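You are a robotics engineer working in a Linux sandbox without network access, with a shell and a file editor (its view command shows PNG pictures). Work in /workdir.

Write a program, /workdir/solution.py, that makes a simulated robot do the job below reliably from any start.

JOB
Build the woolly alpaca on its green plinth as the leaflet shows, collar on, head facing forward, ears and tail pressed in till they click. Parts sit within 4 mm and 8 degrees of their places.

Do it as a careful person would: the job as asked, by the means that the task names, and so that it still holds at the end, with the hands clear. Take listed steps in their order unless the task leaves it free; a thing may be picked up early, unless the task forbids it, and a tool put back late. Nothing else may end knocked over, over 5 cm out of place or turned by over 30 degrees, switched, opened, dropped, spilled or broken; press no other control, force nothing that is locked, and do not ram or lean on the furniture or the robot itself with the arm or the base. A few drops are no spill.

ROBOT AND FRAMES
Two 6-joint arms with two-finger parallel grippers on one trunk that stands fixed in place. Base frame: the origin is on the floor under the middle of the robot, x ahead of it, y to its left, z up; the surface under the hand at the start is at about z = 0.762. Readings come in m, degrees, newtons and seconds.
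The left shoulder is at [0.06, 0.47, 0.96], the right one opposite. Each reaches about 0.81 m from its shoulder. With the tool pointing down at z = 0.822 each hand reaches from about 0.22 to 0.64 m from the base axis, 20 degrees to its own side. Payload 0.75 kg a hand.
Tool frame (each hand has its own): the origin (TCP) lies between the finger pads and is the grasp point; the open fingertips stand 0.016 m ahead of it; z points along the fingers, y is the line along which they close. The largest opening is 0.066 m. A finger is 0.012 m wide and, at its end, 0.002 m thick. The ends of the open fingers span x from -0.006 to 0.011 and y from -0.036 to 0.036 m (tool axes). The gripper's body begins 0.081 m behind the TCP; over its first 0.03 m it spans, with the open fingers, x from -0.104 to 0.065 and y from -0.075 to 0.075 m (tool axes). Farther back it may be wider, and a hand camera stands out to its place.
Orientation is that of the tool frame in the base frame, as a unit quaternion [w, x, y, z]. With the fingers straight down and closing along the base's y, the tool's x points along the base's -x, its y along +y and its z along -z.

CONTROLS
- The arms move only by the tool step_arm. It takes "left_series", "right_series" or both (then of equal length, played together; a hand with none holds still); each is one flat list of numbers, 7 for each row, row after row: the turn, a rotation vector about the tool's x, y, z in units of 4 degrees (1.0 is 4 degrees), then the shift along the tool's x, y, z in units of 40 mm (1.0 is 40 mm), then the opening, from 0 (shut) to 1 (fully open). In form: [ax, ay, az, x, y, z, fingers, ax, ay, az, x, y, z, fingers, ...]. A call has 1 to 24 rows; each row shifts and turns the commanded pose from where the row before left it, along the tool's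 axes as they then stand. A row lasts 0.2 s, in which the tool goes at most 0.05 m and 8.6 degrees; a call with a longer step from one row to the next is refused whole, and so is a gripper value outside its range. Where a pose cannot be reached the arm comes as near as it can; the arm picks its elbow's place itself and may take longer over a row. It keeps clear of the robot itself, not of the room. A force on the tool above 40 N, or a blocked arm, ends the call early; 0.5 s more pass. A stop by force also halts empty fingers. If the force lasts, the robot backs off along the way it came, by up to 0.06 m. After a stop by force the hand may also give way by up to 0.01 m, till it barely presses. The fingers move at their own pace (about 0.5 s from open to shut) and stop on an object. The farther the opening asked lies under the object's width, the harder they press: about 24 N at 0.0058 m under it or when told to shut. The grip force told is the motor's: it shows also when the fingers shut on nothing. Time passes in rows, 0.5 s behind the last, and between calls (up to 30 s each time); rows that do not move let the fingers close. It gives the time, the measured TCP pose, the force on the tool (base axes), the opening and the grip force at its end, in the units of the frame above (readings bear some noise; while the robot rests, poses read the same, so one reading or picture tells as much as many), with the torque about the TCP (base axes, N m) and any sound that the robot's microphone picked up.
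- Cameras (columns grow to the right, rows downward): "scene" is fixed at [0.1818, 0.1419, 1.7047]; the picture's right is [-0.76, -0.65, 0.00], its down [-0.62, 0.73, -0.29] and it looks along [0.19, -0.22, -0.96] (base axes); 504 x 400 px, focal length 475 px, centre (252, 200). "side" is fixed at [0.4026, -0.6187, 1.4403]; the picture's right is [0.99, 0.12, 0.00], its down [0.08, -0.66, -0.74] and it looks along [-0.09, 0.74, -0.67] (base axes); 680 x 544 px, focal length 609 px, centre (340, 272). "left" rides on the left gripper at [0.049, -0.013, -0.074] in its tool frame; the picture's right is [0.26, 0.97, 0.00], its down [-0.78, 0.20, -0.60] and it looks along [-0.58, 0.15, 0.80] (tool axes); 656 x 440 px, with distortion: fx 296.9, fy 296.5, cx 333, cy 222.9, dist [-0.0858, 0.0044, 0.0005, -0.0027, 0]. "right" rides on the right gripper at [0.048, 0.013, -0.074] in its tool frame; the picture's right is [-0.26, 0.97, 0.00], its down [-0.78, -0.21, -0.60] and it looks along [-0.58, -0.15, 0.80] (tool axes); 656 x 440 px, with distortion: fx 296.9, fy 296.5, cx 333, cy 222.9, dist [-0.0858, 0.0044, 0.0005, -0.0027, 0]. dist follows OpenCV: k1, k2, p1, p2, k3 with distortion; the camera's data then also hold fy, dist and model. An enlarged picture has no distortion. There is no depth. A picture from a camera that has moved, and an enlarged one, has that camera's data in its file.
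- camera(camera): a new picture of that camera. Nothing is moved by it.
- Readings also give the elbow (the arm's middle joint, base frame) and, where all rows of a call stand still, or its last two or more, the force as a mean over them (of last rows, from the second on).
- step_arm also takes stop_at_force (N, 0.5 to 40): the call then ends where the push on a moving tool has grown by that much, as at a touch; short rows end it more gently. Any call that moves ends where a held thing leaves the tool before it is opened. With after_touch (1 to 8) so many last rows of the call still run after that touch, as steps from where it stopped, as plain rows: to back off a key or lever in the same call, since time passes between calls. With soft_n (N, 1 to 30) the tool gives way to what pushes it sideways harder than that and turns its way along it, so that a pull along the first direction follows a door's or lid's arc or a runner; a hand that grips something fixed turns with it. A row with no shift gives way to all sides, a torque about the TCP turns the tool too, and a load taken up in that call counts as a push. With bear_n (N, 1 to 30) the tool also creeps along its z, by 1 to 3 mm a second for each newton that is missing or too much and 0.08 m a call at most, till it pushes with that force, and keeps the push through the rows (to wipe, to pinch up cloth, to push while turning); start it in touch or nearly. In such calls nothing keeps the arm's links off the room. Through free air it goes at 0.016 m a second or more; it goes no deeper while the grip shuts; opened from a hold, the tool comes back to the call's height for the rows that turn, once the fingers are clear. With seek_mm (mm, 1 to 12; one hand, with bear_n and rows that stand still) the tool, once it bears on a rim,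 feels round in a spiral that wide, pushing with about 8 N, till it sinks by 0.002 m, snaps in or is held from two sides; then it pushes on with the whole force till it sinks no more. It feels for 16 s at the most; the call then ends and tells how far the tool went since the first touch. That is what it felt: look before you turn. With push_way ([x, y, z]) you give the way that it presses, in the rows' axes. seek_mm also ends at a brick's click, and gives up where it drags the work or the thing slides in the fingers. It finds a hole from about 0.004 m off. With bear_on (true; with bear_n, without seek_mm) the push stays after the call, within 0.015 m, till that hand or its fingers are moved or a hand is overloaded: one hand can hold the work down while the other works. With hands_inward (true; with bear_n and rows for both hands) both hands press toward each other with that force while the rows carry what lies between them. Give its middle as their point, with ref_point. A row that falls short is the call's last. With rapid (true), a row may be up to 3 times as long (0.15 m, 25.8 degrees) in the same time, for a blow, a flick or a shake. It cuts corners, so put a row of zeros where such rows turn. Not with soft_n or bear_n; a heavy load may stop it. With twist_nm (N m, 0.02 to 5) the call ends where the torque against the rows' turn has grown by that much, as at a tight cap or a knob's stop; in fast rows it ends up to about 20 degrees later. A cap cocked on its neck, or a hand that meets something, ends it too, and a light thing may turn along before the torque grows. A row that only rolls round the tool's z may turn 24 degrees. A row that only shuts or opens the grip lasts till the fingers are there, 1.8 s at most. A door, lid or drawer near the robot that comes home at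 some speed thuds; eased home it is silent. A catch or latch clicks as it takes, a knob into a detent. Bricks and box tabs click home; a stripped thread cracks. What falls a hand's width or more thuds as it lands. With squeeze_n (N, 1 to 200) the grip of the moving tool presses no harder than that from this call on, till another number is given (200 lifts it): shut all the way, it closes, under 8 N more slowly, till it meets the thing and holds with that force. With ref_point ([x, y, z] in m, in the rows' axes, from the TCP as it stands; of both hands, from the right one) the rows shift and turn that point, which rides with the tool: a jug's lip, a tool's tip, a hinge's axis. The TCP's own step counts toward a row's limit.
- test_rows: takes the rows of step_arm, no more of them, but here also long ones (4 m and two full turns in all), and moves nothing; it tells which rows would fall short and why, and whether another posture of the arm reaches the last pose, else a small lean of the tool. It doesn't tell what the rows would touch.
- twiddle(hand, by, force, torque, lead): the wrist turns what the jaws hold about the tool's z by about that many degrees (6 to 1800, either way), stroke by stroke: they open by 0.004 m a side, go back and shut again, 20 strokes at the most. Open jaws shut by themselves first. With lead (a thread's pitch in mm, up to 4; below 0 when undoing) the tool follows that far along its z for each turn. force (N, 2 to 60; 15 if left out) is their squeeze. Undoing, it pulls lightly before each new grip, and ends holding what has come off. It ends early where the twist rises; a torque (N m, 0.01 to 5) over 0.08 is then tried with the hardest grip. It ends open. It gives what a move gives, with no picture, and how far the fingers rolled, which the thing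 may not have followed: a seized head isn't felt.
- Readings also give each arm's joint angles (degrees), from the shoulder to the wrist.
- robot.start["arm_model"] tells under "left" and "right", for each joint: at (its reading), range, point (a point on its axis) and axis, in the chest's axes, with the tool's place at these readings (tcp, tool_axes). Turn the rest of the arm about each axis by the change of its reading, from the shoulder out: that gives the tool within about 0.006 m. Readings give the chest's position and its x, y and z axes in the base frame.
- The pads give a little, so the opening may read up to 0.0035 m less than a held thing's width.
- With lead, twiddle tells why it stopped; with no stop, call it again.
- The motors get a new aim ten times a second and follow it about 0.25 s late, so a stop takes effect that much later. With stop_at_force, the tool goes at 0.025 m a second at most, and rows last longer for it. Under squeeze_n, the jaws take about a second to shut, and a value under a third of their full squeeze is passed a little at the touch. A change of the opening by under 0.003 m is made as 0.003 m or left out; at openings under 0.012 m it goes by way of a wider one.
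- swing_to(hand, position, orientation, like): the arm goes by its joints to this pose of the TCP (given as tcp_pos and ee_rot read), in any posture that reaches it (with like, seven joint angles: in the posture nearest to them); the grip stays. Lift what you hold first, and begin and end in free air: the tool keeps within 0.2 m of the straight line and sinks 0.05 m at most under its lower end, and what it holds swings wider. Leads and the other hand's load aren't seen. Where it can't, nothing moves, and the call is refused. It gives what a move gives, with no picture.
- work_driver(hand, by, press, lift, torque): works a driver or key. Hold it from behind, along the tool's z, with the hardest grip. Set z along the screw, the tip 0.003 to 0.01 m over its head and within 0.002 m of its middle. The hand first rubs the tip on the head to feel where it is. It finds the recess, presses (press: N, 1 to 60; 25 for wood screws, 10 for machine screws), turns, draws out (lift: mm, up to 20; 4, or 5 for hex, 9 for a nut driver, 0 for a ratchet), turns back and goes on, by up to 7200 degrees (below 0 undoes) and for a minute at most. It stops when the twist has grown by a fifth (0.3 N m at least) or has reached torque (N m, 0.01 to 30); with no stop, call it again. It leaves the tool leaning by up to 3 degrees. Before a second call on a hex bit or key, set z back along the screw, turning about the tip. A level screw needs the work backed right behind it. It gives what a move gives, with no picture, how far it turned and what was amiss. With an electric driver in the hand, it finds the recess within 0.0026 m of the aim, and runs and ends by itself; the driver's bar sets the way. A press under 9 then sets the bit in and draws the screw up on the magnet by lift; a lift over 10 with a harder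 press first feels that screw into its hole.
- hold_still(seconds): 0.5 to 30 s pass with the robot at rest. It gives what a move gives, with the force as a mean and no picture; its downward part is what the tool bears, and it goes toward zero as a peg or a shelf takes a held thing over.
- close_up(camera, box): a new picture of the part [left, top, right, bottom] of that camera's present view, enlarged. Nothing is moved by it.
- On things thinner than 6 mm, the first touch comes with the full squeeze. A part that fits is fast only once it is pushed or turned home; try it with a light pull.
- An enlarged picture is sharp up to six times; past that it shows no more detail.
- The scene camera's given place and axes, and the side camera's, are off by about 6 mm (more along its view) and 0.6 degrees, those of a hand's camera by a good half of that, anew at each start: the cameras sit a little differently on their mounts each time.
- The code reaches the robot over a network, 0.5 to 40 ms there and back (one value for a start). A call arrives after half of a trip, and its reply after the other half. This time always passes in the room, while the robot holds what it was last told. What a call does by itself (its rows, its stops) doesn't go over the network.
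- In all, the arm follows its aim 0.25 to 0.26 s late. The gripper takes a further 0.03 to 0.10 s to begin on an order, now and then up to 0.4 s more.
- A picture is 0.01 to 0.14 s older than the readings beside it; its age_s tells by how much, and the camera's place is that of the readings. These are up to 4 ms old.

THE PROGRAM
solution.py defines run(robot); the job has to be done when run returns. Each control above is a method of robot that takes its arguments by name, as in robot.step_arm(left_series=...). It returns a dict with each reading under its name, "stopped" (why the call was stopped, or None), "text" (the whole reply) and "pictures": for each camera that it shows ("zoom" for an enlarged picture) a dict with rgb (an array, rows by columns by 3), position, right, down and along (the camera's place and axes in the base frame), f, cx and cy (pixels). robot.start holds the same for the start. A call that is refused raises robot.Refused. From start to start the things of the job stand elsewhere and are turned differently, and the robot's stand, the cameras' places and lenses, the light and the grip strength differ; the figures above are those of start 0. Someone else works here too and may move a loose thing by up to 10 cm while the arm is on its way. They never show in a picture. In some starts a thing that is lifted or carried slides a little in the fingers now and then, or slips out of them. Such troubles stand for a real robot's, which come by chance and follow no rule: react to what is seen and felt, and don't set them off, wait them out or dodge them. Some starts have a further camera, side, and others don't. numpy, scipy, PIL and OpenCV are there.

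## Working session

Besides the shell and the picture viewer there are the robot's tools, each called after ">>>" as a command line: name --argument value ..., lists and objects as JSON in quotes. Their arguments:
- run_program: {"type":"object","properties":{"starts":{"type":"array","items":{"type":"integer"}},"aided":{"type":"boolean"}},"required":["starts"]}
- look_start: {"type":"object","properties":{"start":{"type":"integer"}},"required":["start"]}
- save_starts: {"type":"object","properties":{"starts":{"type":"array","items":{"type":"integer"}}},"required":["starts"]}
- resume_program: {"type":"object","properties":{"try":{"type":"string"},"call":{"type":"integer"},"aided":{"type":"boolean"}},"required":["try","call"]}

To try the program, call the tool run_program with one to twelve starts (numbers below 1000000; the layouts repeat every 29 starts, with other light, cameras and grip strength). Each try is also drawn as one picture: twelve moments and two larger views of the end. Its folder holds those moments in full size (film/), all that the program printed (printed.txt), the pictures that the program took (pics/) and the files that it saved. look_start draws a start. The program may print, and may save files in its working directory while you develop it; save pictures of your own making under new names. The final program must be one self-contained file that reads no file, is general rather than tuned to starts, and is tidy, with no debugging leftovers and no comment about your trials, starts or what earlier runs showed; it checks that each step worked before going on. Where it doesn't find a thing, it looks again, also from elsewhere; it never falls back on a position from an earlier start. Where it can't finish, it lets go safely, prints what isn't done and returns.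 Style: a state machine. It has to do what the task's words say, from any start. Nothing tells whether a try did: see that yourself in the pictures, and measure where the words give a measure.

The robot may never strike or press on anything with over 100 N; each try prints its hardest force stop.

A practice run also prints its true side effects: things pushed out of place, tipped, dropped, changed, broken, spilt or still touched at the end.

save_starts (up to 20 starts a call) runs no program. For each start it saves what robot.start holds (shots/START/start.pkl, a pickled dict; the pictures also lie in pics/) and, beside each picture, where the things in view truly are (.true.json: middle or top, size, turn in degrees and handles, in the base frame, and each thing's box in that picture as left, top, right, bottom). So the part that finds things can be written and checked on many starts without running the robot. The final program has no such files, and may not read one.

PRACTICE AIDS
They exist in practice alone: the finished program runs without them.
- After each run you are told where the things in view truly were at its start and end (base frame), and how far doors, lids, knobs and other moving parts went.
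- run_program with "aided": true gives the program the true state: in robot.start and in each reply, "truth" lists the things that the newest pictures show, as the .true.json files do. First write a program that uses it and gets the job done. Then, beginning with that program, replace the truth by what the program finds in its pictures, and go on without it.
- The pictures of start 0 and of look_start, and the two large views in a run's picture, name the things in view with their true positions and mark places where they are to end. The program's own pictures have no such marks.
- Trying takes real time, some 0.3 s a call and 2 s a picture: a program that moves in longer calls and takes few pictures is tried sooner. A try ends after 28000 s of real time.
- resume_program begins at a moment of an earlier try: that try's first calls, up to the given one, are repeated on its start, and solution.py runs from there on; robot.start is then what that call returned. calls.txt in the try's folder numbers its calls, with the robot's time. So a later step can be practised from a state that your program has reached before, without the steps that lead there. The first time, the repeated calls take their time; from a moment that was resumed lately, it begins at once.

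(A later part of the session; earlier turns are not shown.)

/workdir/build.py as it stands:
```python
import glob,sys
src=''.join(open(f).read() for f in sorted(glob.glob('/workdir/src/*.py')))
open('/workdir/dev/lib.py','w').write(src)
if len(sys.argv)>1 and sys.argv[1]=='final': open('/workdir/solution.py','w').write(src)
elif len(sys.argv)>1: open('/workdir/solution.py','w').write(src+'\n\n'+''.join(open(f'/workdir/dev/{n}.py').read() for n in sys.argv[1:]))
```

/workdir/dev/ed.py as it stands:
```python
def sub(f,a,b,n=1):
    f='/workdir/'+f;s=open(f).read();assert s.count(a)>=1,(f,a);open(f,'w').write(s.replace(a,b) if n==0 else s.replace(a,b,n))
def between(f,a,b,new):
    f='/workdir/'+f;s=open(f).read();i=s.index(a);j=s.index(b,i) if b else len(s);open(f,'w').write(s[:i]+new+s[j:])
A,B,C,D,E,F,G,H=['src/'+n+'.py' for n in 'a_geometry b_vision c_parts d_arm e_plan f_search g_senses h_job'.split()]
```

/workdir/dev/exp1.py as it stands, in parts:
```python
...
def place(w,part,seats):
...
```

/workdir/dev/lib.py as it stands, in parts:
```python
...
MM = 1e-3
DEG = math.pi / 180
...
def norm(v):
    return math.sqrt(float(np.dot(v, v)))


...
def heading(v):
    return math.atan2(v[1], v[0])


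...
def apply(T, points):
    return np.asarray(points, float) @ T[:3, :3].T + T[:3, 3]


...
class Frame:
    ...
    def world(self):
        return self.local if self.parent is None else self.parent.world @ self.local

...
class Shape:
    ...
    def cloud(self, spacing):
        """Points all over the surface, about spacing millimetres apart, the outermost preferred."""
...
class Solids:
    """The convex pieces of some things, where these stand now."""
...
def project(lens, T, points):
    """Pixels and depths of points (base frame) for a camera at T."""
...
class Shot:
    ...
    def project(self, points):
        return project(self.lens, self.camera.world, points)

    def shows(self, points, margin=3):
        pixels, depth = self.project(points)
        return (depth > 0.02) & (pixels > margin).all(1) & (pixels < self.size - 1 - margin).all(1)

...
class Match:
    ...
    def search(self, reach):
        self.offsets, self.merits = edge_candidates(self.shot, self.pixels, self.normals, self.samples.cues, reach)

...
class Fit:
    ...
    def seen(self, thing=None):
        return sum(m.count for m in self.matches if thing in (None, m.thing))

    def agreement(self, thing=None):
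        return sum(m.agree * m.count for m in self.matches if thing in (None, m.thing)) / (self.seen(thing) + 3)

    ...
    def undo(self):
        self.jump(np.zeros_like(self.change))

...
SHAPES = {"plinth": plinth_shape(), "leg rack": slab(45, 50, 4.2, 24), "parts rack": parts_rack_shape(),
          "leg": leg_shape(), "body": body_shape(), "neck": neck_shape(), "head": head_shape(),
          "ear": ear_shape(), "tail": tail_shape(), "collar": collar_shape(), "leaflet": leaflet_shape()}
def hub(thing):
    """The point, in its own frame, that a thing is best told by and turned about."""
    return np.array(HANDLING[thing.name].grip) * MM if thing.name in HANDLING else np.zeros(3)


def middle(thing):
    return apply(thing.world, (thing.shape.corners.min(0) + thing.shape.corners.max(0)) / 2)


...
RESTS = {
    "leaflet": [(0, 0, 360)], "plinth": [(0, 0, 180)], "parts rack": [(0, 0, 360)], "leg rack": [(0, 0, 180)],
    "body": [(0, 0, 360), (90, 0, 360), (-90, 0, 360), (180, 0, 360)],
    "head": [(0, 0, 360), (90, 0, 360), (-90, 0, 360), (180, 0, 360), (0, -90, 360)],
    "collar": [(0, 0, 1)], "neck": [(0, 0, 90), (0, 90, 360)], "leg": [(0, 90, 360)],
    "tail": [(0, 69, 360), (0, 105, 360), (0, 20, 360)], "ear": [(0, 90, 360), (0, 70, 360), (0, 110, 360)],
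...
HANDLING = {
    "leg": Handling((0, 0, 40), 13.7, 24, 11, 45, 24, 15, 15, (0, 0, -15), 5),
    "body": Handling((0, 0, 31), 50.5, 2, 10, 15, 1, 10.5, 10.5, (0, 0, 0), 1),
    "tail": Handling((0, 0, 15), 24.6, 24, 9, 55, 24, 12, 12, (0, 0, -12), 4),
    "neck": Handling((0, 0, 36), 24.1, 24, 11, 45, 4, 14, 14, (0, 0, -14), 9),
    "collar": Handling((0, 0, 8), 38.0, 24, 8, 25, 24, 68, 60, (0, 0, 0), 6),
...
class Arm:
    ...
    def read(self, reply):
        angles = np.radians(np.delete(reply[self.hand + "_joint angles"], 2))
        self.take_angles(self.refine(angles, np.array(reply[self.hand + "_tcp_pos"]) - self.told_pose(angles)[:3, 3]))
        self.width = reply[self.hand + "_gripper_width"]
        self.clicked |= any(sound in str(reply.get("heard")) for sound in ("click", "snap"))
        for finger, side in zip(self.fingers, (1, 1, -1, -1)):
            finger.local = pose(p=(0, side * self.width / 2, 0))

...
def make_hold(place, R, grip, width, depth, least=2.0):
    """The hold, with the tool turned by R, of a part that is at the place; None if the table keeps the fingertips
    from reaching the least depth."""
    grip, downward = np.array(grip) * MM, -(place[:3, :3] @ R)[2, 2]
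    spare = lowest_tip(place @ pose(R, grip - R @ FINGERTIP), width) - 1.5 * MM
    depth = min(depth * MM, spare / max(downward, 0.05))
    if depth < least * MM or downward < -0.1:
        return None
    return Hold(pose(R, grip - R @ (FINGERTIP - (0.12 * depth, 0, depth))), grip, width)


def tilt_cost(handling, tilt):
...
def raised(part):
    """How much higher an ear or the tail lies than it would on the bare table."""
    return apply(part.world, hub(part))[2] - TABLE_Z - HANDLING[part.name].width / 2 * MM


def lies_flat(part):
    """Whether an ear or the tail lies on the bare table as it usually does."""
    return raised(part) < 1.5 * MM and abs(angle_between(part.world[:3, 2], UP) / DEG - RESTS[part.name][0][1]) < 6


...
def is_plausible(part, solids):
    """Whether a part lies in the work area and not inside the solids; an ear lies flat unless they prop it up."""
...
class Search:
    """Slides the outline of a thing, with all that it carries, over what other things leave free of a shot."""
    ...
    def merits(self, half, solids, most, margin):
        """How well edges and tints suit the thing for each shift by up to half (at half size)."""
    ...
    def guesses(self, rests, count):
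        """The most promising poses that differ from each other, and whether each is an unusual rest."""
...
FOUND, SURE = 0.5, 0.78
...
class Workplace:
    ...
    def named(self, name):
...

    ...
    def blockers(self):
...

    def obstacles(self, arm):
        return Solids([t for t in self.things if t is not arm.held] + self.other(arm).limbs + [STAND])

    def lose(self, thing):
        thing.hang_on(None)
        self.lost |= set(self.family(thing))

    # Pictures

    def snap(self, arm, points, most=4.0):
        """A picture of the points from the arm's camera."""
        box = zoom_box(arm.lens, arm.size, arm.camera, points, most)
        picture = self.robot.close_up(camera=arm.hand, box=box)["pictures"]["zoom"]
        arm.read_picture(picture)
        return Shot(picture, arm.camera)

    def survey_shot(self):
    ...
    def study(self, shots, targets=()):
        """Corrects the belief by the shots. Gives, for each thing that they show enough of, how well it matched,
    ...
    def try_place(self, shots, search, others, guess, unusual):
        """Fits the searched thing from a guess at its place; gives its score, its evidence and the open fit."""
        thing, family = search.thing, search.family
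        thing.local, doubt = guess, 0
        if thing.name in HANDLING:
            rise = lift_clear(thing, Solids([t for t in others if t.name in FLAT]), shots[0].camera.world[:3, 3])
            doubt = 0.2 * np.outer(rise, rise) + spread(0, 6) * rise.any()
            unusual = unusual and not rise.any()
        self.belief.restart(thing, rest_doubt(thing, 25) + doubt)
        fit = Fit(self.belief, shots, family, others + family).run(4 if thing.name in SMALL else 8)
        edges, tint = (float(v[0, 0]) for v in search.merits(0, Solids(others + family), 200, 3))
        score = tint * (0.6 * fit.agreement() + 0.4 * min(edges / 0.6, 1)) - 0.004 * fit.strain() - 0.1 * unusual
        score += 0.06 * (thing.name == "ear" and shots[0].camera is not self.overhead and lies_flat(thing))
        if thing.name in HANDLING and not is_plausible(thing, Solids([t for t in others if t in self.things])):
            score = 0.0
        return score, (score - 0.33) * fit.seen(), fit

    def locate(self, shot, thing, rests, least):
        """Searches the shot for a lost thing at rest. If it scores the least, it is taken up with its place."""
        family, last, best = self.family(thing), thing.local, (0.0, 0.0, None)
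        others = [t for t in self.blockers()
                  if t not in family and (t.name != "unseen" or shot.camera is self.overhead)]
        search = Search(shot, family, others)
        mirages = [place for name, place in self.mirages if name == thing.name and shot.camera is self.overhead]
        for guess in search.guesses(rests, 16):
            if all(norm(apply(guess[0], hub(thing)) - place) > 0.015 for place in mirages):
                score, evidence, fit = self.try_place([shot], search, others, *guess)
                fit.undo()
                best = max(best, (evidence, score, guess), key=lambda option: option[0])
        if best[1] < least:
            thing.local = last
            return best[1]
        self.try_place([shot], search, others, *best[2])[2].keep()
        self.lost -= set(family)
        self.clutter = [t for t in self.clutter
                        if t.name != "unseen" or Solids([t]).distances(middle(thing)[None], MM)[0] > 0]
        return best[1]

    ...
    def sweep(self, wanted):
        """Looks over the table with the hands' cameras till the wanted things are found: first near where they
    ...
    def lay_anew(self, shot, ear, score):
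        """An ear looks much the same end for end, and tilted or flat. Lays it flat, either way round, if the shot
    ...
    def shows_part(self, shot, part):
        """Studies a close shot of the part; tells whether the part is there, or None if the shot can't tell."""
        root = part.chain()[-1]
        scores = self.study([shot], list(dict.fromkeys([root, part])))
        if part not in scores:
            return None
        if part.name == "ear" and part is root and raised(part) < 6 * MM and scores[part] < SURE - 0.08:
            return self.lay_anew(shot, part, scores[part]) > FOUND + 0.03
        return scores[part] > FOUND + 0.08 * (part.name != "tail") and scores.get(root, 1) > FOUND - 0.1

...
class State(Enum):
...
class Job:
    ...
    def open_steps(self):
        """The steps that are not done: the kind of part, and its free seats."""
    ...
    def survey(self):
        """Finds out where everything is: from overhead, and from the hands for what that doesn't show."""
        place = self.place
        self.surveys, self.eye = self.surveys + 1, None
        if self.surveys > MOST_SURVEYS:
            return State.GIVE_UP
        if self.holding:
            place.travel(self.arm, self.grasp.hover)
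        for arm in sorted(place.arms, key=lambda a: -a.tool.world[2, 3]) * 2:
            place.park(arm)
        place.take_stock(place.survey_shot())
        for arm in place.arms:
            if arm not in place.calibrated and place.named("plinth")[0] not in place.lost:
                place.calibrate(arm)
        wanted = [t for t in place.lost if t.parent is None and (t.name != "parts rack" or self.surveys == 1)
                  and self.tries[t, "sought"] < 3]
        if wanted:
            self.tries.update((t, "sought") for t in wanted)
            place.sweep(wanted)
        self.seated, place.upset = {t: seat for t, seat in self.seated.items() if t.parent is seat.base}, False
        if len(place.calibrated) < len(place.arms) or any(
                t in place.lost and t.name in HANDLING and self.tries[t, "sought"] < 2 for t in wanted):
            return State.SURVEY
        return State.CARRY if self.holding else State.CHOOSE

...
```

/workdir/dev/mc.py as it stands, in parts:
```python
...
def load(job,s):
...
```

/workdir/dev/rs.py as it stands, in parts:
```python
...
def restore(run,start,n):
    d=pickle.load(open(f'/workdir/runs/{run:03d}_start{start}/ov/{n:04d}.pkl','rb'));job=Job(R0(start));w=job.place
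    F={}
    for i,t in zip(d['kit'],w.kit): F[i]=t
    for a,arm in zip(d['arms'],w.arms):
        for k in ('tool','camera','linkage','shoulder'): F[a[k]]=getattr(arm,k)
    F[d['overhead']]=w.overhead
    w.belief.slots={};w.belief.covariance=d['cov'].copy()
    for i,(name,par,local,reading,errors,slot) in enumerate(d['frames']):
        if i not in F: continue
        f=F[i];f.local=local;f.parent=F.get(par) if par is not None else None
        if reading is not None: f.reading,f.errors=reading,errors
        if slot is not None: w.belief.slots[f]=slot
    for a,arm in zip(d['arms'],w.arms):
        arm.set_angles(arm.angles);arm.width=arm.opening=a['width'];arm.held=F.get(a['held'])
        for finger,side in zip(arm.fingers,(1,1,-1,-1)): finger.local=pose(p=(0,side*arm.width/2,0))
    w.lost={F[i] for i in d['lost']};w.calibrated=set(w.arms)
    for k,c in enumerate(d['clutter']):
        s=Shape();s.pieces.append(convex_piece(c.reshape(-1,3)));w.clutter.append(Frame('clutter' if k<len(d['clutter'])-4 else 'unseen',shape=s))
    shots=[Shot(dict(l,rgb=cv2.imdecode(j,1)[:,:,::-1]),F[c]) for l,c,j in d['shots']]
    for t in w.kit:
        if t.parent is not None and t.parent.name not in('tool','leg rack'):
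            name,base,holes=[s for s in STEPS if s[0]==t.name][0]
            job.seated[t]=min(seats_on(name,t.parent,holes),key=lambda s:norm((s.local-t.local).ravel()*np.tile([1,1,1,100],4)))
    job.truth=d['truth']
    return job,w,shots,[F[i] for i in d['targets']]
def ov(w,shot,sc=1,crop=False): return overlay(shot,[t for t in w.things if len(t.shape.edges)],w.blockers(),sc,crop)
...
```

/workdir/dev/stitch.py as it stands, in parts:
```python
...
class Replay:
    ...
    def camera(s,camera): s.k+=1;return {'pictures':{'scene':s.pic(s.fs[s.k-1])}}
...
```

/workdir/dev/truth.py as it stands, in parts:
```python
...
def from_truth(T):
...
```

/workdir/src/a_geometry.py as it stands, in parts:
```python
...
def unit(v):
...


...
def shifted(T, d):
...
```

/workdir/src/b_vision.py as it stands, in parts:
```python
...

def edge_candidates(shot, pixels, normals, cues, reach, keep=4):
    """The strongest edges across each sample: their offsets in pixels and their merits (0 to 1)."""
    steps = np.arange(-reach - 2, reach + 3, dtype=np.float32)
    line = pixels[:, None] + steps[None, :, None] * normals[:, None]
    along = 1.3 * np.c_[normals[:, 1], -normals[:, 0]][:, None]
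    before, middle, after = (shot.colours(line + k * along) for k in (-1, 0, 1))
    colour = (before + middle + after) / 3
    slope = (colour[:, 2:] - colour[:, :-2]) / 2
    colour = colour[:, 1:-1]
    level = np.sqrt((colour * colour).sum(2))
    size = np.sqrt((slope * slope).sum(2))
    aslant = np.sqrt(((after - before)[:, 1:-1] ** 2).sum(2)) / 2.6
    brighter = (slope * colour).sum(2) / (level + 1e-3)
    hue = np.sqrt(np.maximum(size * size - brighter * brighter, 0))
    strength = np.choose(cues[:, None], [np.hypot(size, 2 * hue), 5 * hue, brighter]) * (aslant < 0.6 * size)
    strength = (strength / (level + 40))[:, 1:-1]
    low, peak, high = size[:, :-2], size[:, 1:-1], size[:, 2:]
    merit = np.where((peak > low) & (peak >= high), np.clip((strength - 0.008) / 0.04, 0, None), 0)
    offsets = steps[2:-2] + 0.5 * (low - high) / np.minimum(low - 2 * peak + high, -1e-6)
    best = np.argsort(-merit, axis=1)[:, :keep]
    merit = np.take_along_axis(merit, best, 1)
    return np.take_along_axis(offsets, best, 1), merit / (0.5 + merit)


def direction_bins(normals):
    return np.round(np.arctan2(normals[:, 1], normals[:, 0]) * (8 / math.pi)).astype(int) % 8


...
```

View /workdir/m.png

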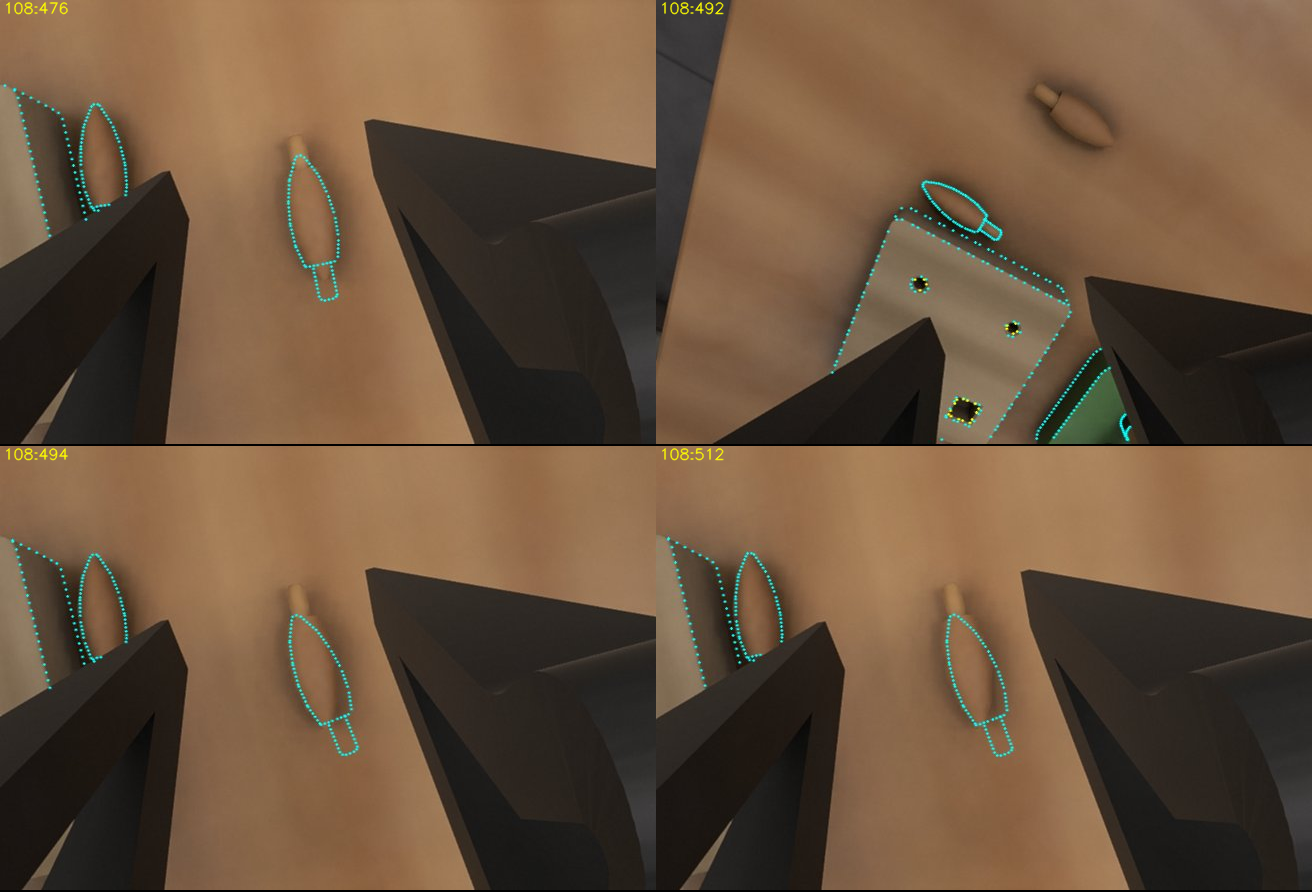

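```bash
cd /workdir && cat > dev/e1.py <<'E'
import sys,re
exec(open('/workdir/dev/rs.py').read())
# list of REACH looks at lying ears
L=[]
for d in sorted(glob.glob('/workdir/runs/0[12][0-9]_start*')):
    r,s=map(int,re.findall(r'(\d+)_start(\d+)',d)[0])
    if r<16 or not os.path.exists(d+'/trace.txt'): continue
    st=None;seen=set();lines=open(d+'/trace.txt').read().split('\n')
    for i,l in enumerate(lines):
        m=re.match(r'\[(\d+)\] == (\w+)',l)
        if m: st=m[2]
        m=re.match(r'\[(\d+)\] study \[(\d+)\] .*\*ear=([\d.]+)',l)
        if m and st in('REACH','EXAMINE') and m[2] not in seen and '*plinth' not in l:
            seen.add(m[2]);nxt=[x for x in lines[i:] if '] == ' in x][0].split()[-1]
            L.append((r,s,int(m[2]),float(m[3]),st,nxt))
pickle.dump(L,open('/workdir/dev/earlooks.pkl','wb'))
print(len(L),np.histogram([x[3] for x in L],np.arange(0,1.05,.1))[0])
for x in L:
    if x[3]<.62: print(x)
E
python3 dev/e1.py; tail -n +98 mc.txt | grep -v " ok [a-z]*:[lr][^ ]* [0-9]*s$" | grep -v INSPECT | cut -c1-150
```

```text
387 [  1   7   5   3   7  16  57 109 136  46]
(16, 7, 483, 0.55, 'REACH', 'CHOOSE')
(17, 2, 45, 0.0, 'REACH', 'CHOOSE')
(17, 20, 45, 0.33, 'REACH', 'CHOOSE')
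(17, 21, 581, 0.16, 'REACH', 'SURVEY')
(18, 12, 698, 0.59, 'REACH', 'SURVEY')
(18, 13, 442, 0.11, 'REACH', 'SURVEY')
(18, 20, 492, 0.15, 'REACH', 'SURVEY')
(19, 13, 46, 0.58, 'REACH', 'TAKE')
(19, 13, 472, 0.61, 'REACH', 'TAKE')
(19, 15, 467, 0.52, 'REACH', 'SURVEY')
(19, 15, 486, 0.17, 'REACH', 'SURVEY')
(19, 18, 511, 0.5, 'REACH', 'SURVEY')
(19, 18, 530, 0.59, 'REACH', 'TAKE')
(19, 23, 492, 0.56, 'REACH', 'SURVEY')
(19, 23, 569, 0.59, 'REACH', 'TAKE')
(20, 27, 480, 0.59, 'REACH', 'RECOVER')
(20, 27, 484, 0.44, 'REACH', 'RECOVER')
(20, 27, 505, 0.28, 'REACH', 'SURVEY')
(20, 27, 524, 0.15, 'REACH', 'SURVEY')
(20, 27, 633, 0.21, 'REACH', 'SURVEY')
(20, 36, 456, 0.58, 'REACH', 'TAKE')
(20, 43, 557, 0.54, 'REACH', 'CHOOSE')
(20, 43, 561, 0.42, 'REACH', 'SURVEY')
(20, 43, 581, 0.61, 'REACH', 'TAKE')
(21, 49, 76, 0.29, 'REACH', 'SURVEY')
(21, 64, 510, 0.45, 'REACH', 'CHOOSE')
(22, 100, 503, 0.55, 'REACH', 'TAKE')
(22, 105, 74, 0.17, 'EXAMINE', 'SURVEY')
(22, 105, 77, 0.17, 'EXAMINE', 'SURVEY')
(22, 105, 511, 0.58, 'REACH', 'TAKE')
(26, 101, 564, 0.47, 'REACH', 'TAKE')
(26, 107, 344, 0.23, 'REACH', 'SURVEY')
(26, 107, 362, 0.59, 'EXAMINE', 'CHOOSE')
(26, 107, 602, 0.47, 'REACH', 'CHOOSE')
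(26, 107, 606, 0.58, 'REACH', 'TAKE')
(26, 108, 476, 0.47, 'REACH', 'SURVEY')
(26, 108, 494, 0.38, 'REACH', 'SURVEY')
(26, 108, 512, 0.45, 'REACH', 'SURVEY')
(26, 108, 530, 0.37, 'REACH', 'SURVEY')
(26, 109, 498, 0.22, 'REACH', 'SURVEY')
(26, 110, 486, 0.6, 'REACH', 'TAKE')
    11 ear [214.  89. 768.] ok ear:l ear:r 1s
missing leaflet
```

```bash
cd /workdir && pgrep -af mc.py; tail -3 mc.txt; cat > dev/e2.py <<'E'
import sys,re
exec(open('/workdir/dev/rs.py').read())
L=pickle.load(open('/workdir/dev/earlooks.pkl','rb'))
L=[x for x in L if x[3]<.62]
ims=[]
for r,s,n,sc,st,nxt in L:
    job,w,shots,t=restore(r,s,n);ear=t[-1];sh=shots[0]
    c=sh.project(middle(ear))[0][0].astype(int);h=int(.035*sh.focal/norm(middle(ear)-sh.camera.world[:3,3]))
    im=cv2.copyMakeBorder(sh.rgb[:,:,::-1],300,300,300,300,0)[c[1]+300-h:c[1]+300+h,c[0]+300-h:c[0]+300+h]
    im=cv2.resize(im,(180,180),interpolation=cv2.INTER_AREA).astype(np.float32);m=np.median(im);im=np.clip((im-m)*1.8+128,0,255).astype(np.uint8)
    g=sh.smooth.sum(2)/1.73;gx=cv2.Sobel(g,cv2.CV_32F,1,0,ksize=1)/2;nz=np.median(np.abs(gx)/(g+40))
    cv2.putText(im,'%d_%d:%d %.2f'%(r,s,n,sc),(2,12),0,.42,(0,255,255),1,cv2.LINE_AA);cv2.putText(im,'%.4f'%nz,(2,172),0,.42,(0,255,255),1,cv2.LINE_AA);ims.append(im)
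while len(ims)%7: ims.append(ims[0]*0)
cv2.imwrite('/workdir/m.png',np.vstack([np.hstack(ims[k:k+7]) for k in range(0,len(ims),7)]))
E
python3 dev/e2.py
```

```text
    12 head [ 501. -180.  778.] ok head:r 1s
    12 ear [541. -16. 768.] ok ear:l 1s
    12 ear [ 500. -163.  768.] ok ear:r>T ear:r 6sTraceback (most recent call last):
  File "/workdir/dev/e2.py", line 7, in <module>
    job,w,shots,t=restore(r,s,n);ear=t[-1];sh=shots[0]
                  ~~~~~~~^^^^^^^
  File "<string>", line 28, in restore
IndexError: list index out of range
```

View /workdir/m.png

```text
The path /workdir/m.png does not exist. Please provide a valid path.
```

```bash
cd /workdir && python3 - <<'E'
exec(open('dev/ed.py').read())
sub('dev/rs.py',"    for i,t in zip(d['kit'],w.kit): F[i]=t\n","    for i in d['kit']: F[i]=[t for t in w.kit if t.name==d['frames'][i][0] and t not in F.values()][0]\n")
E
python3 dev/e2.py
```

```text
(no output)
```

View /workdir/m.png

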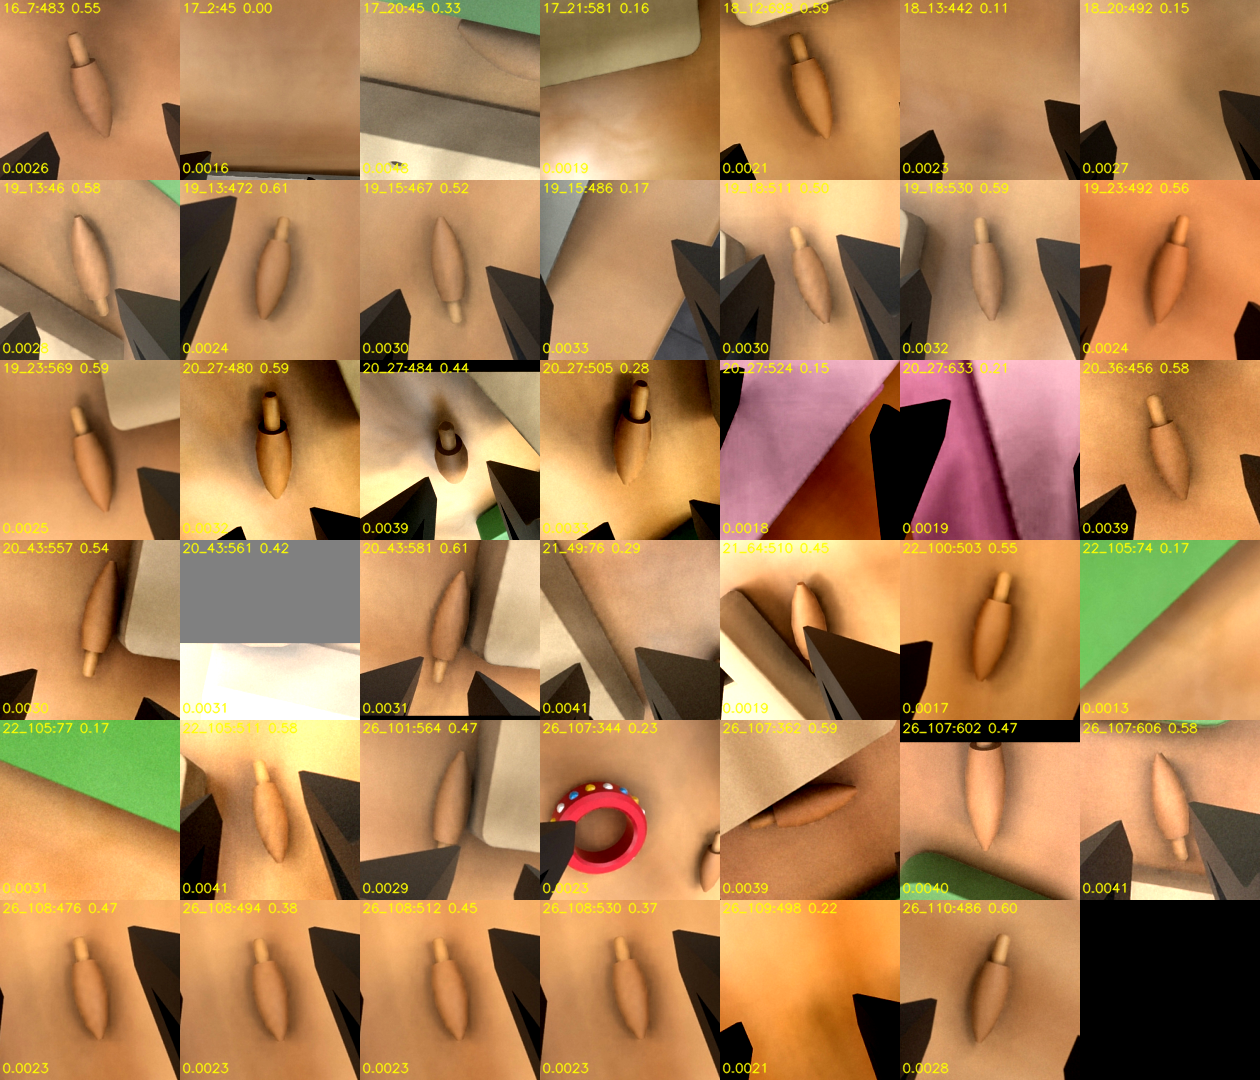

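```bash
cd /workdir && grep -n "HUE_EDGE\b.*=\|ANY_EDGE," src/a_geometry.py | head; grep -n "def solid" -A32 src/a_geometry.py; cat > dev/e3.py <<'E'
import sys,re
exec(open('/workdir/dev/rs.py').read())
import inspect
src=open('/workdir/src/b_vision.py').read();i=src.index('def edge_candidates');j=src.index('def direction_bins')
exec(src[i:j].replace('5 * hue, brighter]','5 * hue, brighter, GAIN*np.hypot(size, 2*hue)]'))
SHAPES['ear'].edges[:,13]=3
L=pickle.load(open('/workdir/dev/earlooks.pkl','rb'))
absent={(17,2,45),(17,20,45),(17,21,581),(18,13,442),(18,20,492),(19,15,486),(20,27,524),(20,27,633),(21,49,76),(22,105,74),(22,105,77),(26,107,344),(26,109,498)}
L=[x for x in L if x[3]<.62 and x[:3] not in [(20,43,561)]]
def score(w,sh,ear):
    sc=w.study([sh],[ear]).get(ear,-1)
    return w.lay_anew(sh,ear,sc) if 0<=sc<.7 and raised(ear)<.006 else sc
for GAIN in map(float,sys.argv[1:]):
    P,N,N2=[],[],[]
    for r,s,n,sc,st,nxt in L:
        job,w,shots,t=restore(r,s,n);ear=t[-1]
        (N if (r,s,n) in absent else P).append(score(w,shots[0],ear))
        if (r,s,n) not in absent:
            job,w,shots,t=restore(r,s,n);ear=t[-1]
            ear.local=shifted(ear.local,.03*unit(shots[0].camera.world[:3,0]*(1,1,0))*(1 if n%2 else -1));N2.append(score(w,shots[0],ear))
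    print(GAIN,'P',np.sort(P).round(2)[:14],'\n  N',np.sort(N).round(2)[::-1],'\n  N2',np.sort(N2).round(2)[::-1][:12],flush=True)
E
python3 dev/e3.py 1 1.5 2 2.6
```

```text
173:ANY_EDGE, HUE_EDGE, DARK_INSIDE = range(3)
261:    def solid(self, rings, place=None, creases=(), unseen=(), cue=ANY_EDGE, tolerance=0.1):
285:        self.add_edges(P[1], Q[1], face, face, True, ANY_EDGE, 0.15)
261:    def solid(self, rings, place=None, creases=(), unseen=(), cue=ANY_EDGE, tolerance=0.1):
262-        """A convex solid through rings of rising z; creases and unseen list rings by their index."""
263-        P = ring_points(rings, 10, place)
264-        Q = np.roll(P, -1, axis=1)
265-        sides = np.cross(Q[1:] - P[:-1], P[1:] - Q[:-1])
266-        sides /= np.maximum(np.linalg.norm(sides, axis=2, keepdims=True), 1e-15)
267-        cap = np.broadcast_to(UP if place is None else place[:3, 2], P[:1].shape)
268-        faces = np.concatenate([-cap, sides, cap])
269-        for k in range(len(rings)):
270-            if k not in unseen:
271-                self.add_edges(P[k], Q[k], faces[k], faces[k + 1], k in creases,
272-                               cue, tolerance)
273-        self.add_edges(P[:-1], P[1:], np.roll(sides, 1, axis=1), sides, False, cue, tolerance)
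274-        return self.block(rings, place)
275-
276-    def hole(self, x, y, z, half, chamfer, square=False, below=False):
277-        """A chamfered hole in a top face, or in a bottom one."""
278-        rings = [(-d, h, h, 0 if square else h) for d, h in ((chamfer, half), (0, half + chamfer))]
279-        place = pose(rot_x(math.pi * below), (x, y, z))
280-        P = ring_points(rings, 4, place)
281-        Q = np.roll(P, -1, axis=1)
282-        inward = -np.cross(Q[1] - P[0], P[1] - Q[0])
283-        inward /= np.linalg.norm(inward, axis=1, keepdims=True)
284-        face = np.broadcast_to(place[:3, 2], P[1].shape)
285-        self.add_edges(P[1], Q[1], face, face, True, ANY_EDGE, 0.15)
286-        self.add_edges(P[0], Q[0], inward, inward, 2, DARK_INSIDE, 0.1)
287-        return self
288-
289-
290-class Solids:
291-    """The convex pieces of some things, where these stand now."""
292-
293-    def __init__(self, things):
1.0 P [0.4  0.4  0.48 0.5  0.55 0.55 0.56 0.57 0.58 0.58 0.58 0.59 0.6  0.6 ] 
  N [0.49 0.37 0.36 0.27 0.26 0.24 0.2  0.16 0.15 0.15 0.13 0.06 0.  ] 
  N2 [0.85 0.84 0.83 0.81 0.8  0.79 0.79 0.77 0.76 0.74 0.74 0.73]
1.5 P [0.44 0.48 0.5  0.52 0.52 0.56 0.59 0.6  0.6  0.61 0.62 0.62 0.63 0.65] 
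  N [0.5  0.38 0.38 0.36 0.27 0.25 0.23 0.2  0.17 0.15 0.14 0.03 0.01] 
  N2 [0.85 0.83 0.8  0.8  0.79 0.78 0.77 0.75 0.72 0.7  0.7  0.7 ]
2.0 P [0.45 0.49 0.51 0.54 0.54 0.58 0.59 0.6  0.6  0.61 0.61 0.63 0.66 0.67] 
  N [0.59 0.44 0.42 0.41 0.41 0.32 0.31 0.31 0.25 0.17 0.16 0.12 0.08] 
  N2 [0.85 0.82 0.81 0.8  0.8  0.79 0.78 0.76 0.74 0.7  0.69 0.64]
2.6 P [0.49 0.49 0.55 0.55 0.58 0.6  0.6  0.62 0.63 0.64 0.65 0.65 0.67 0.68] 
  N [0.58 0.54 0.49 0.4  0.4  0.38 0.34 0.33 0.27 0.24 0.2  0.2  0.11] 
  N2 [0.84 0.84 0.8  0.8  0.79 0.79 0.79 0.75 0.74 0.65 0.58 0.58]
```

```bash
cd /workdir && python3 - <<'E'
exec(open('dev/ed.py').read())
sub(G,'''        mirages = [place for name, place in self.mirages if name == thing.name and shot.camera is self.overhead]
        for guess in search.guesses(rests, 16):
            if all(norm(apply(guess[0], hub(thing)) - place) > 0.015 for place in mirages):
''','''        for guess in search.guesses(rests, 16):
            if shot.camera is not self.overhead or not self.missed_at(thing, guess[0]):
''')
sub(G,'''    # Pictures
''','''    def missed_at(self, thing, T):
        """Whether a close look has failed to show such a thing at that place before."""
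        return any(name == thing.name and norm(apply(T, hub(thing)) - spot) < 0.015 for name, spot in self.mirages)

    # Pictures
''')
sub(G,'''        """Studies a close shot of the part; tells whether the part is there, or None if the shot can't tell."""
''','''        """Studies a close shot of the part; tells whether the part is there, or None if the shot can't tell.
        Faint signs are enough for one that has been found again where it was missed."""
''')
sub(G,'''            return None
        if part.name == "ear" and part is root''','''            return None
        if part is root and self.missed_at(part, part.world) and FOUND - 0.18 < scores[part] < FOUND + 0.03:
            return True
        if part.name == "ear" and part is root''')
between(H,'''        wanted = [t for t in place.lost if t.parent is None and (t.name''','''        self.seated, place.upset =''','''        needed = [name for name, _ in self.open_steps()[:1]] + ["plinth"]
        wanted = [t for t in place.lost if t.parent is None and (t.name != "parts rack" or self.surveys == 1)
                  and (self.tries[t, "sought"] < 3 or t.name in needed)]
        if wanted:
            place.sweep(wanted)
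        for thing in wanted:
            self.tries[thing, "sought"] = (self.tries[thing, "sought"] + 1) * (thing in place.lost)
''')
sub(H,'''        if len(place.calibrated) < len(place.arms) or any(
                t in place.lost and t.name in HANDLING and self.tries[t, "sought"] < 2 for t in wanted):
            return State.SURVEY''','''        unfound = any(t.name in HANDLING and self.tries[t, "sought"] == 1 for t in wanted)
        if unfound or len(place.calibrated) < len(place.arms):
            return State.SURVEY''')
E
awk -F'[][]' '$2>=38 && $2<=44' runs/026_start107/trace.txt | grep -v "  n \|travel\|socket" | cut -c1-170 | head -30;  awk -F'[][]' '$2>=336 && $2<=364' runs/026_start107/trace.txt | grep -v "  n \|travel\|socket" | cut -c1-170 | head -40; awk -F'[][]' '$2>=520 && $2<=606' runs/026_start107/trace.txt | grep -v "  n \|travel\|socket\|study" | cut -c1-170 | head -60
```

```text
[38] lock True [ 0.3  0.2 -0.  -0.8 -0.7 -3.2]
[41] study [41]  0.0s
[41] locate ear 3 0.38 False [ 0.  0. 13.] tilt 0
[43] study [43] neck=0.43 0.1s
[43] locate ear 3 0.76 True [ 370. -127.  779.] tilt 61
[43] == CHOOSE
[43] == FORESEE
[43] == CHOOSE
[43] PLAN leg left to leg [-40. -13.  22.] tilt 30 open 36 w 14 0.9s
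[43] == REACH
[336] grip 34.10 33.80
[339] == CHECK
[341] study [340, 341] *neck=0.82 [-0.   0.1 -0.  -0.   0.  -0.1] [ 0.2  0.1  0.1 -0.1  0.3 -0.3] 0.1s
[341] RESULT neck True [-0.  -0.1  0.1] 0.37 click False misses 0
[341] == CHOOSE
[341] == FORESEE
[341] == CHOOSE
[341] PLAN ear left to table [337.  59. 768.] tilt 90 open 62 w 40 27.5s
[341] == REACH
[344] study [344] *ear=0.23 [ 3.7 -0.5 -0.9 -0.   5.2  6.9] 0.2s
[344] == SURVEY
[357] study [357] *plinth=0.94 *leg rack=0.79 *parts rack=0.85 *head=0.91 *collar=0.77 *ear=0.61 [-0.3 -0.1  0.   0.  -0.   1.4] [ 0.1 -0.   0.  -0.  -0.   0. ] 0.5s
[357] locate ear 3 0.48 False [ 376. -126.  777.] tilt 65
[359] study [359]  0.1s
[359] locate ear 3 0.75 True [464. -67. 768.] tilt 90
[359] == CHOOSE
[359] == FORESEE
[359] == EXAMINE
[362] study [362] *ear=0.59 [ 2.1 -3.1 -0.1 -0.   0.2 -2.2] 0.2s
[362] study [362] *ear=0.61 [ 0.  -0.1  0.   0.  -0.  -0.3] 0.2s
[362] study [362] *ear=0.46 [ 2.3 -0.1  0.  -0.   0.  -1.8] 0.2s
[362] == CHOOSE
[362] == FORESEE
[362] == CHOOSE
[362] PLAN collar left to collar [40.  0. 44.] tilt 30 open 60 w 38 1.3s
[362] == REACH
[520] REPLY snap None
[521] == RELEASE
[522] grip 22.40 22.60
[526] == CHECK
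[528] RESULT ear True [ 0.1 -0.   0.3] 0.72 click True misses 0
[528] == CHOOSE
[528] SHOVE ear right [469. -71. 768.] [14.  4.  0.] [ 0.43 -0.25 -0.87] 45.6s
[528] == SHOVE
[529] grip 0.00 0.00
[537] settle True 5 [  1.5  -0.8 -53. ] -> [-0.5 -0.5 -0.2  0.1  0.5  0.3]
[541] settle True 4 [-0.5 -0.5 -6.2] -> [0.2 0.5 1.  0.1 0.1 0. ]
[542] settle True 1 [ 0.2  0.5 -5. ] -> [-0.1 -0.8 -1.2  0.1  0.   0. ]
[551] == SURVEY
[566] locate ear 3 0.63 True [473. -65. 768.] tilt 90
[566] == CHOOSE
[566] SHOVE ear right [476. -66. 768.] [29.  8.  0.] [ 0.71 -0.   -0.71] 32.6s
[566] == SHOVE
[567] grip 0.00 0.00
[572] settle True 3 [ -2.    0.7 -33. ] -> [ 0.  -0.2  0.8 -0.1 -0.   0. ]
[573] settle True 1 [ 0.  -0.2 -5.2] -> [ 0.1 -0.6 -0.6 -0.1 -0.1  0.2]
[575] settle True 2 [ 0.1 -0.6 -6.6] -> [-0.3  0.3  0.6  0.2  0.1  0.1]
[587] == SURVEY
[600] locate ear 3 0.62 True [487. -53. 768.] tilt 90
[600] == CHOOSE
[600] PLAN ear right to table [350.  77. 768.] tilt -72 open 17 w 12 5.8s
[600] == REACH
[603] == CHOOSE
[603] PLAN ear right to table [350.  51. 768.] tilt -105 open 17 w 12 6.1s
[603] == REACH
```

```bash
cd /workdir && python3 build.py && cat > dev/e4.py <<'E'
exec(open('/workdir/dev/rs.py').read())
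job,w,shots,t=restore(26,107,43);sh=shots[0];w.study([sh])
ear=[e for e in w.named('ear') if e in w.lost][0];print(w.locate(sh,ear,RESTS['ear'],.6),middle(ear))
im=ov(w,sh,1.6);cv2.imwrite('/workdir/m.png',im)
E
python3 dev/e4.py
```

```text
0.6749200091481304 [ 0.37 -0.13  0.78]
```

View /workdir/m.png

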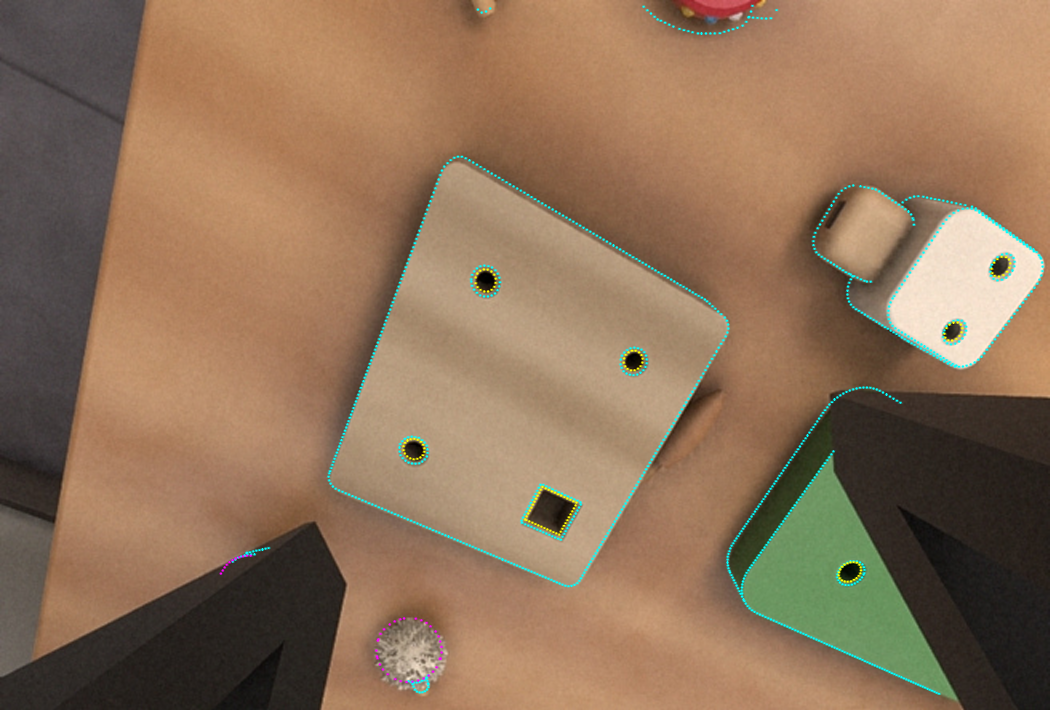

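```bash
cd /workdir && python3 - <<'E'
exec(open('dev/ed.py').read())
sub(G,'''        if thing.name in HANDLING and not is_plausible(thing, Solids([t for t in others if t in self.things])):
            score = 0.0
''','''        if thing.name in HANDLING and (shots[0].shows(apply(thing.world, thing.shape.cloud(6))).mean() < 0.7
                                       or not is_plausible(thing, Solids([t for t in others if t in self.things]))):
            score = 0.0
''')
E
python3 build.py && cat > dev/e4.py <<'E'
import sys
exec(open('/workdir/dev/rs.py').read())
job,w,shots,t=restore(*map(int,sys.argv[1:4]));sh=shots[0];w.study([sh])
ear=[e for e in w.named('ear') if e in w.lost][0]
others=[t for t in w.blockers() if t is not ear and t.name!='unseen']
s=Search(sh,[ear],others)
for g in s.guesses(RESTS['ear'],16):
    sc,ev,fit=w.try_place([sh],s,others,*g);print((apply(g[0],hub(ear))/MM).round(),g[1],(middle(ear)/MM).round(),'%.2f ev %.0f agree %.2f seen %d'%(sc,ev,fit.agreement(),fit.seen()),np.array([float(v[0,0]) for v in s.merits(0,Solids(others+[ear]),200,3)]).round(2),lies_flat(ear),'%.0f'%(heading(ear.world[:3,2])/DEG));fit.undo()
E
python3 dev/e4.py 26 107 43
```

```text
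[469. -32. 768.] False [468. -30. 768.] 0.36 ev 2 agree 0.31 seen 60 [0.16 1.  ] True 171
[463. -65. 768.] False [460. -64. 768.] 0.41 ev 7 agree 0.29 seen 88 [0.27 1.  ] True -16
[487. -33. 772.] True [489. -30. 771.] 0.35 ev 2 agree 0.61 seen 67 [0.14 1.  ] False -3
[486. -31. 770.] True [486. -31. 772.] 0.19 ev -8 agree 0.46 seen 60 [0.07 0.6 ] False 168
[470. -65. 770.] True [465. -68. 771.] 0.00 ev -29 agree 0.26 seen 88 [0.18 1.  ] False 3
[465. -65. 768.] False [468. -66. 768.] 0.35 ev 1 agree 0.24 seen 87 [0.21 1.  ] True 171
[416. -52. 772.] True [412. -57. 771.] 0.31 ev -2 agree 0.39 seen 88 [0.27 1.  ] False 53
[461. -33. 768.] False [468. -30. 770.] 0.37 ev 2 agree 0.41 seen 65 [0.19 1.  ] False -179
[466. -44. 768.] False [464. -41. 768.] 0.27 ev -6 agree 0.21 seen 88 [0.12 1.  ] True -8
[471. -65. 768.] False [471. -68. 768.] 0.42 ev 7 agree 0.37 seen 84 [0.2 1. ] True -7
[459. -32. 768.] False [457. -31. 768.] 0.39 ev 4 agree 0.33 seen 55 [0.2 1. ] True 1
[465. -34. 772.] True [468. -31. 771.] 0.32 ev -0 agree 0.51 seen 55 [0.17 1.  ] False -172
[ 478. -182.  768.] False [ 474. -181.  768.] 0.30 ev -3 agree 0.25 seen 92 [0.13 1.  ] True -14
[397. -66. 768.] False [400. -66. 768.] 0.00 ev -23 agree 0.41 seen 71 [0.3 1. ] True 178
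[ 371. -127.  772.] True [ 370. -126.  777.] 0.00 ev -12 agree 0.53 seen 37 [0.54 1.  ] False -63
[485. -32. 768.] False [483. -31. 771.] 0.41 ev 6 agree 0.51 seen 69 [0.15 1.  ] False 1
```

```bash
cd /workdir && python3 build.py tools && rm -rf old/src_023 && cp -r src old/src_027 && free -m | head -2
```

```text
               total        used        free      shared  buff/cache   available
Mem:            3984         451        3039          13         772        3533
```

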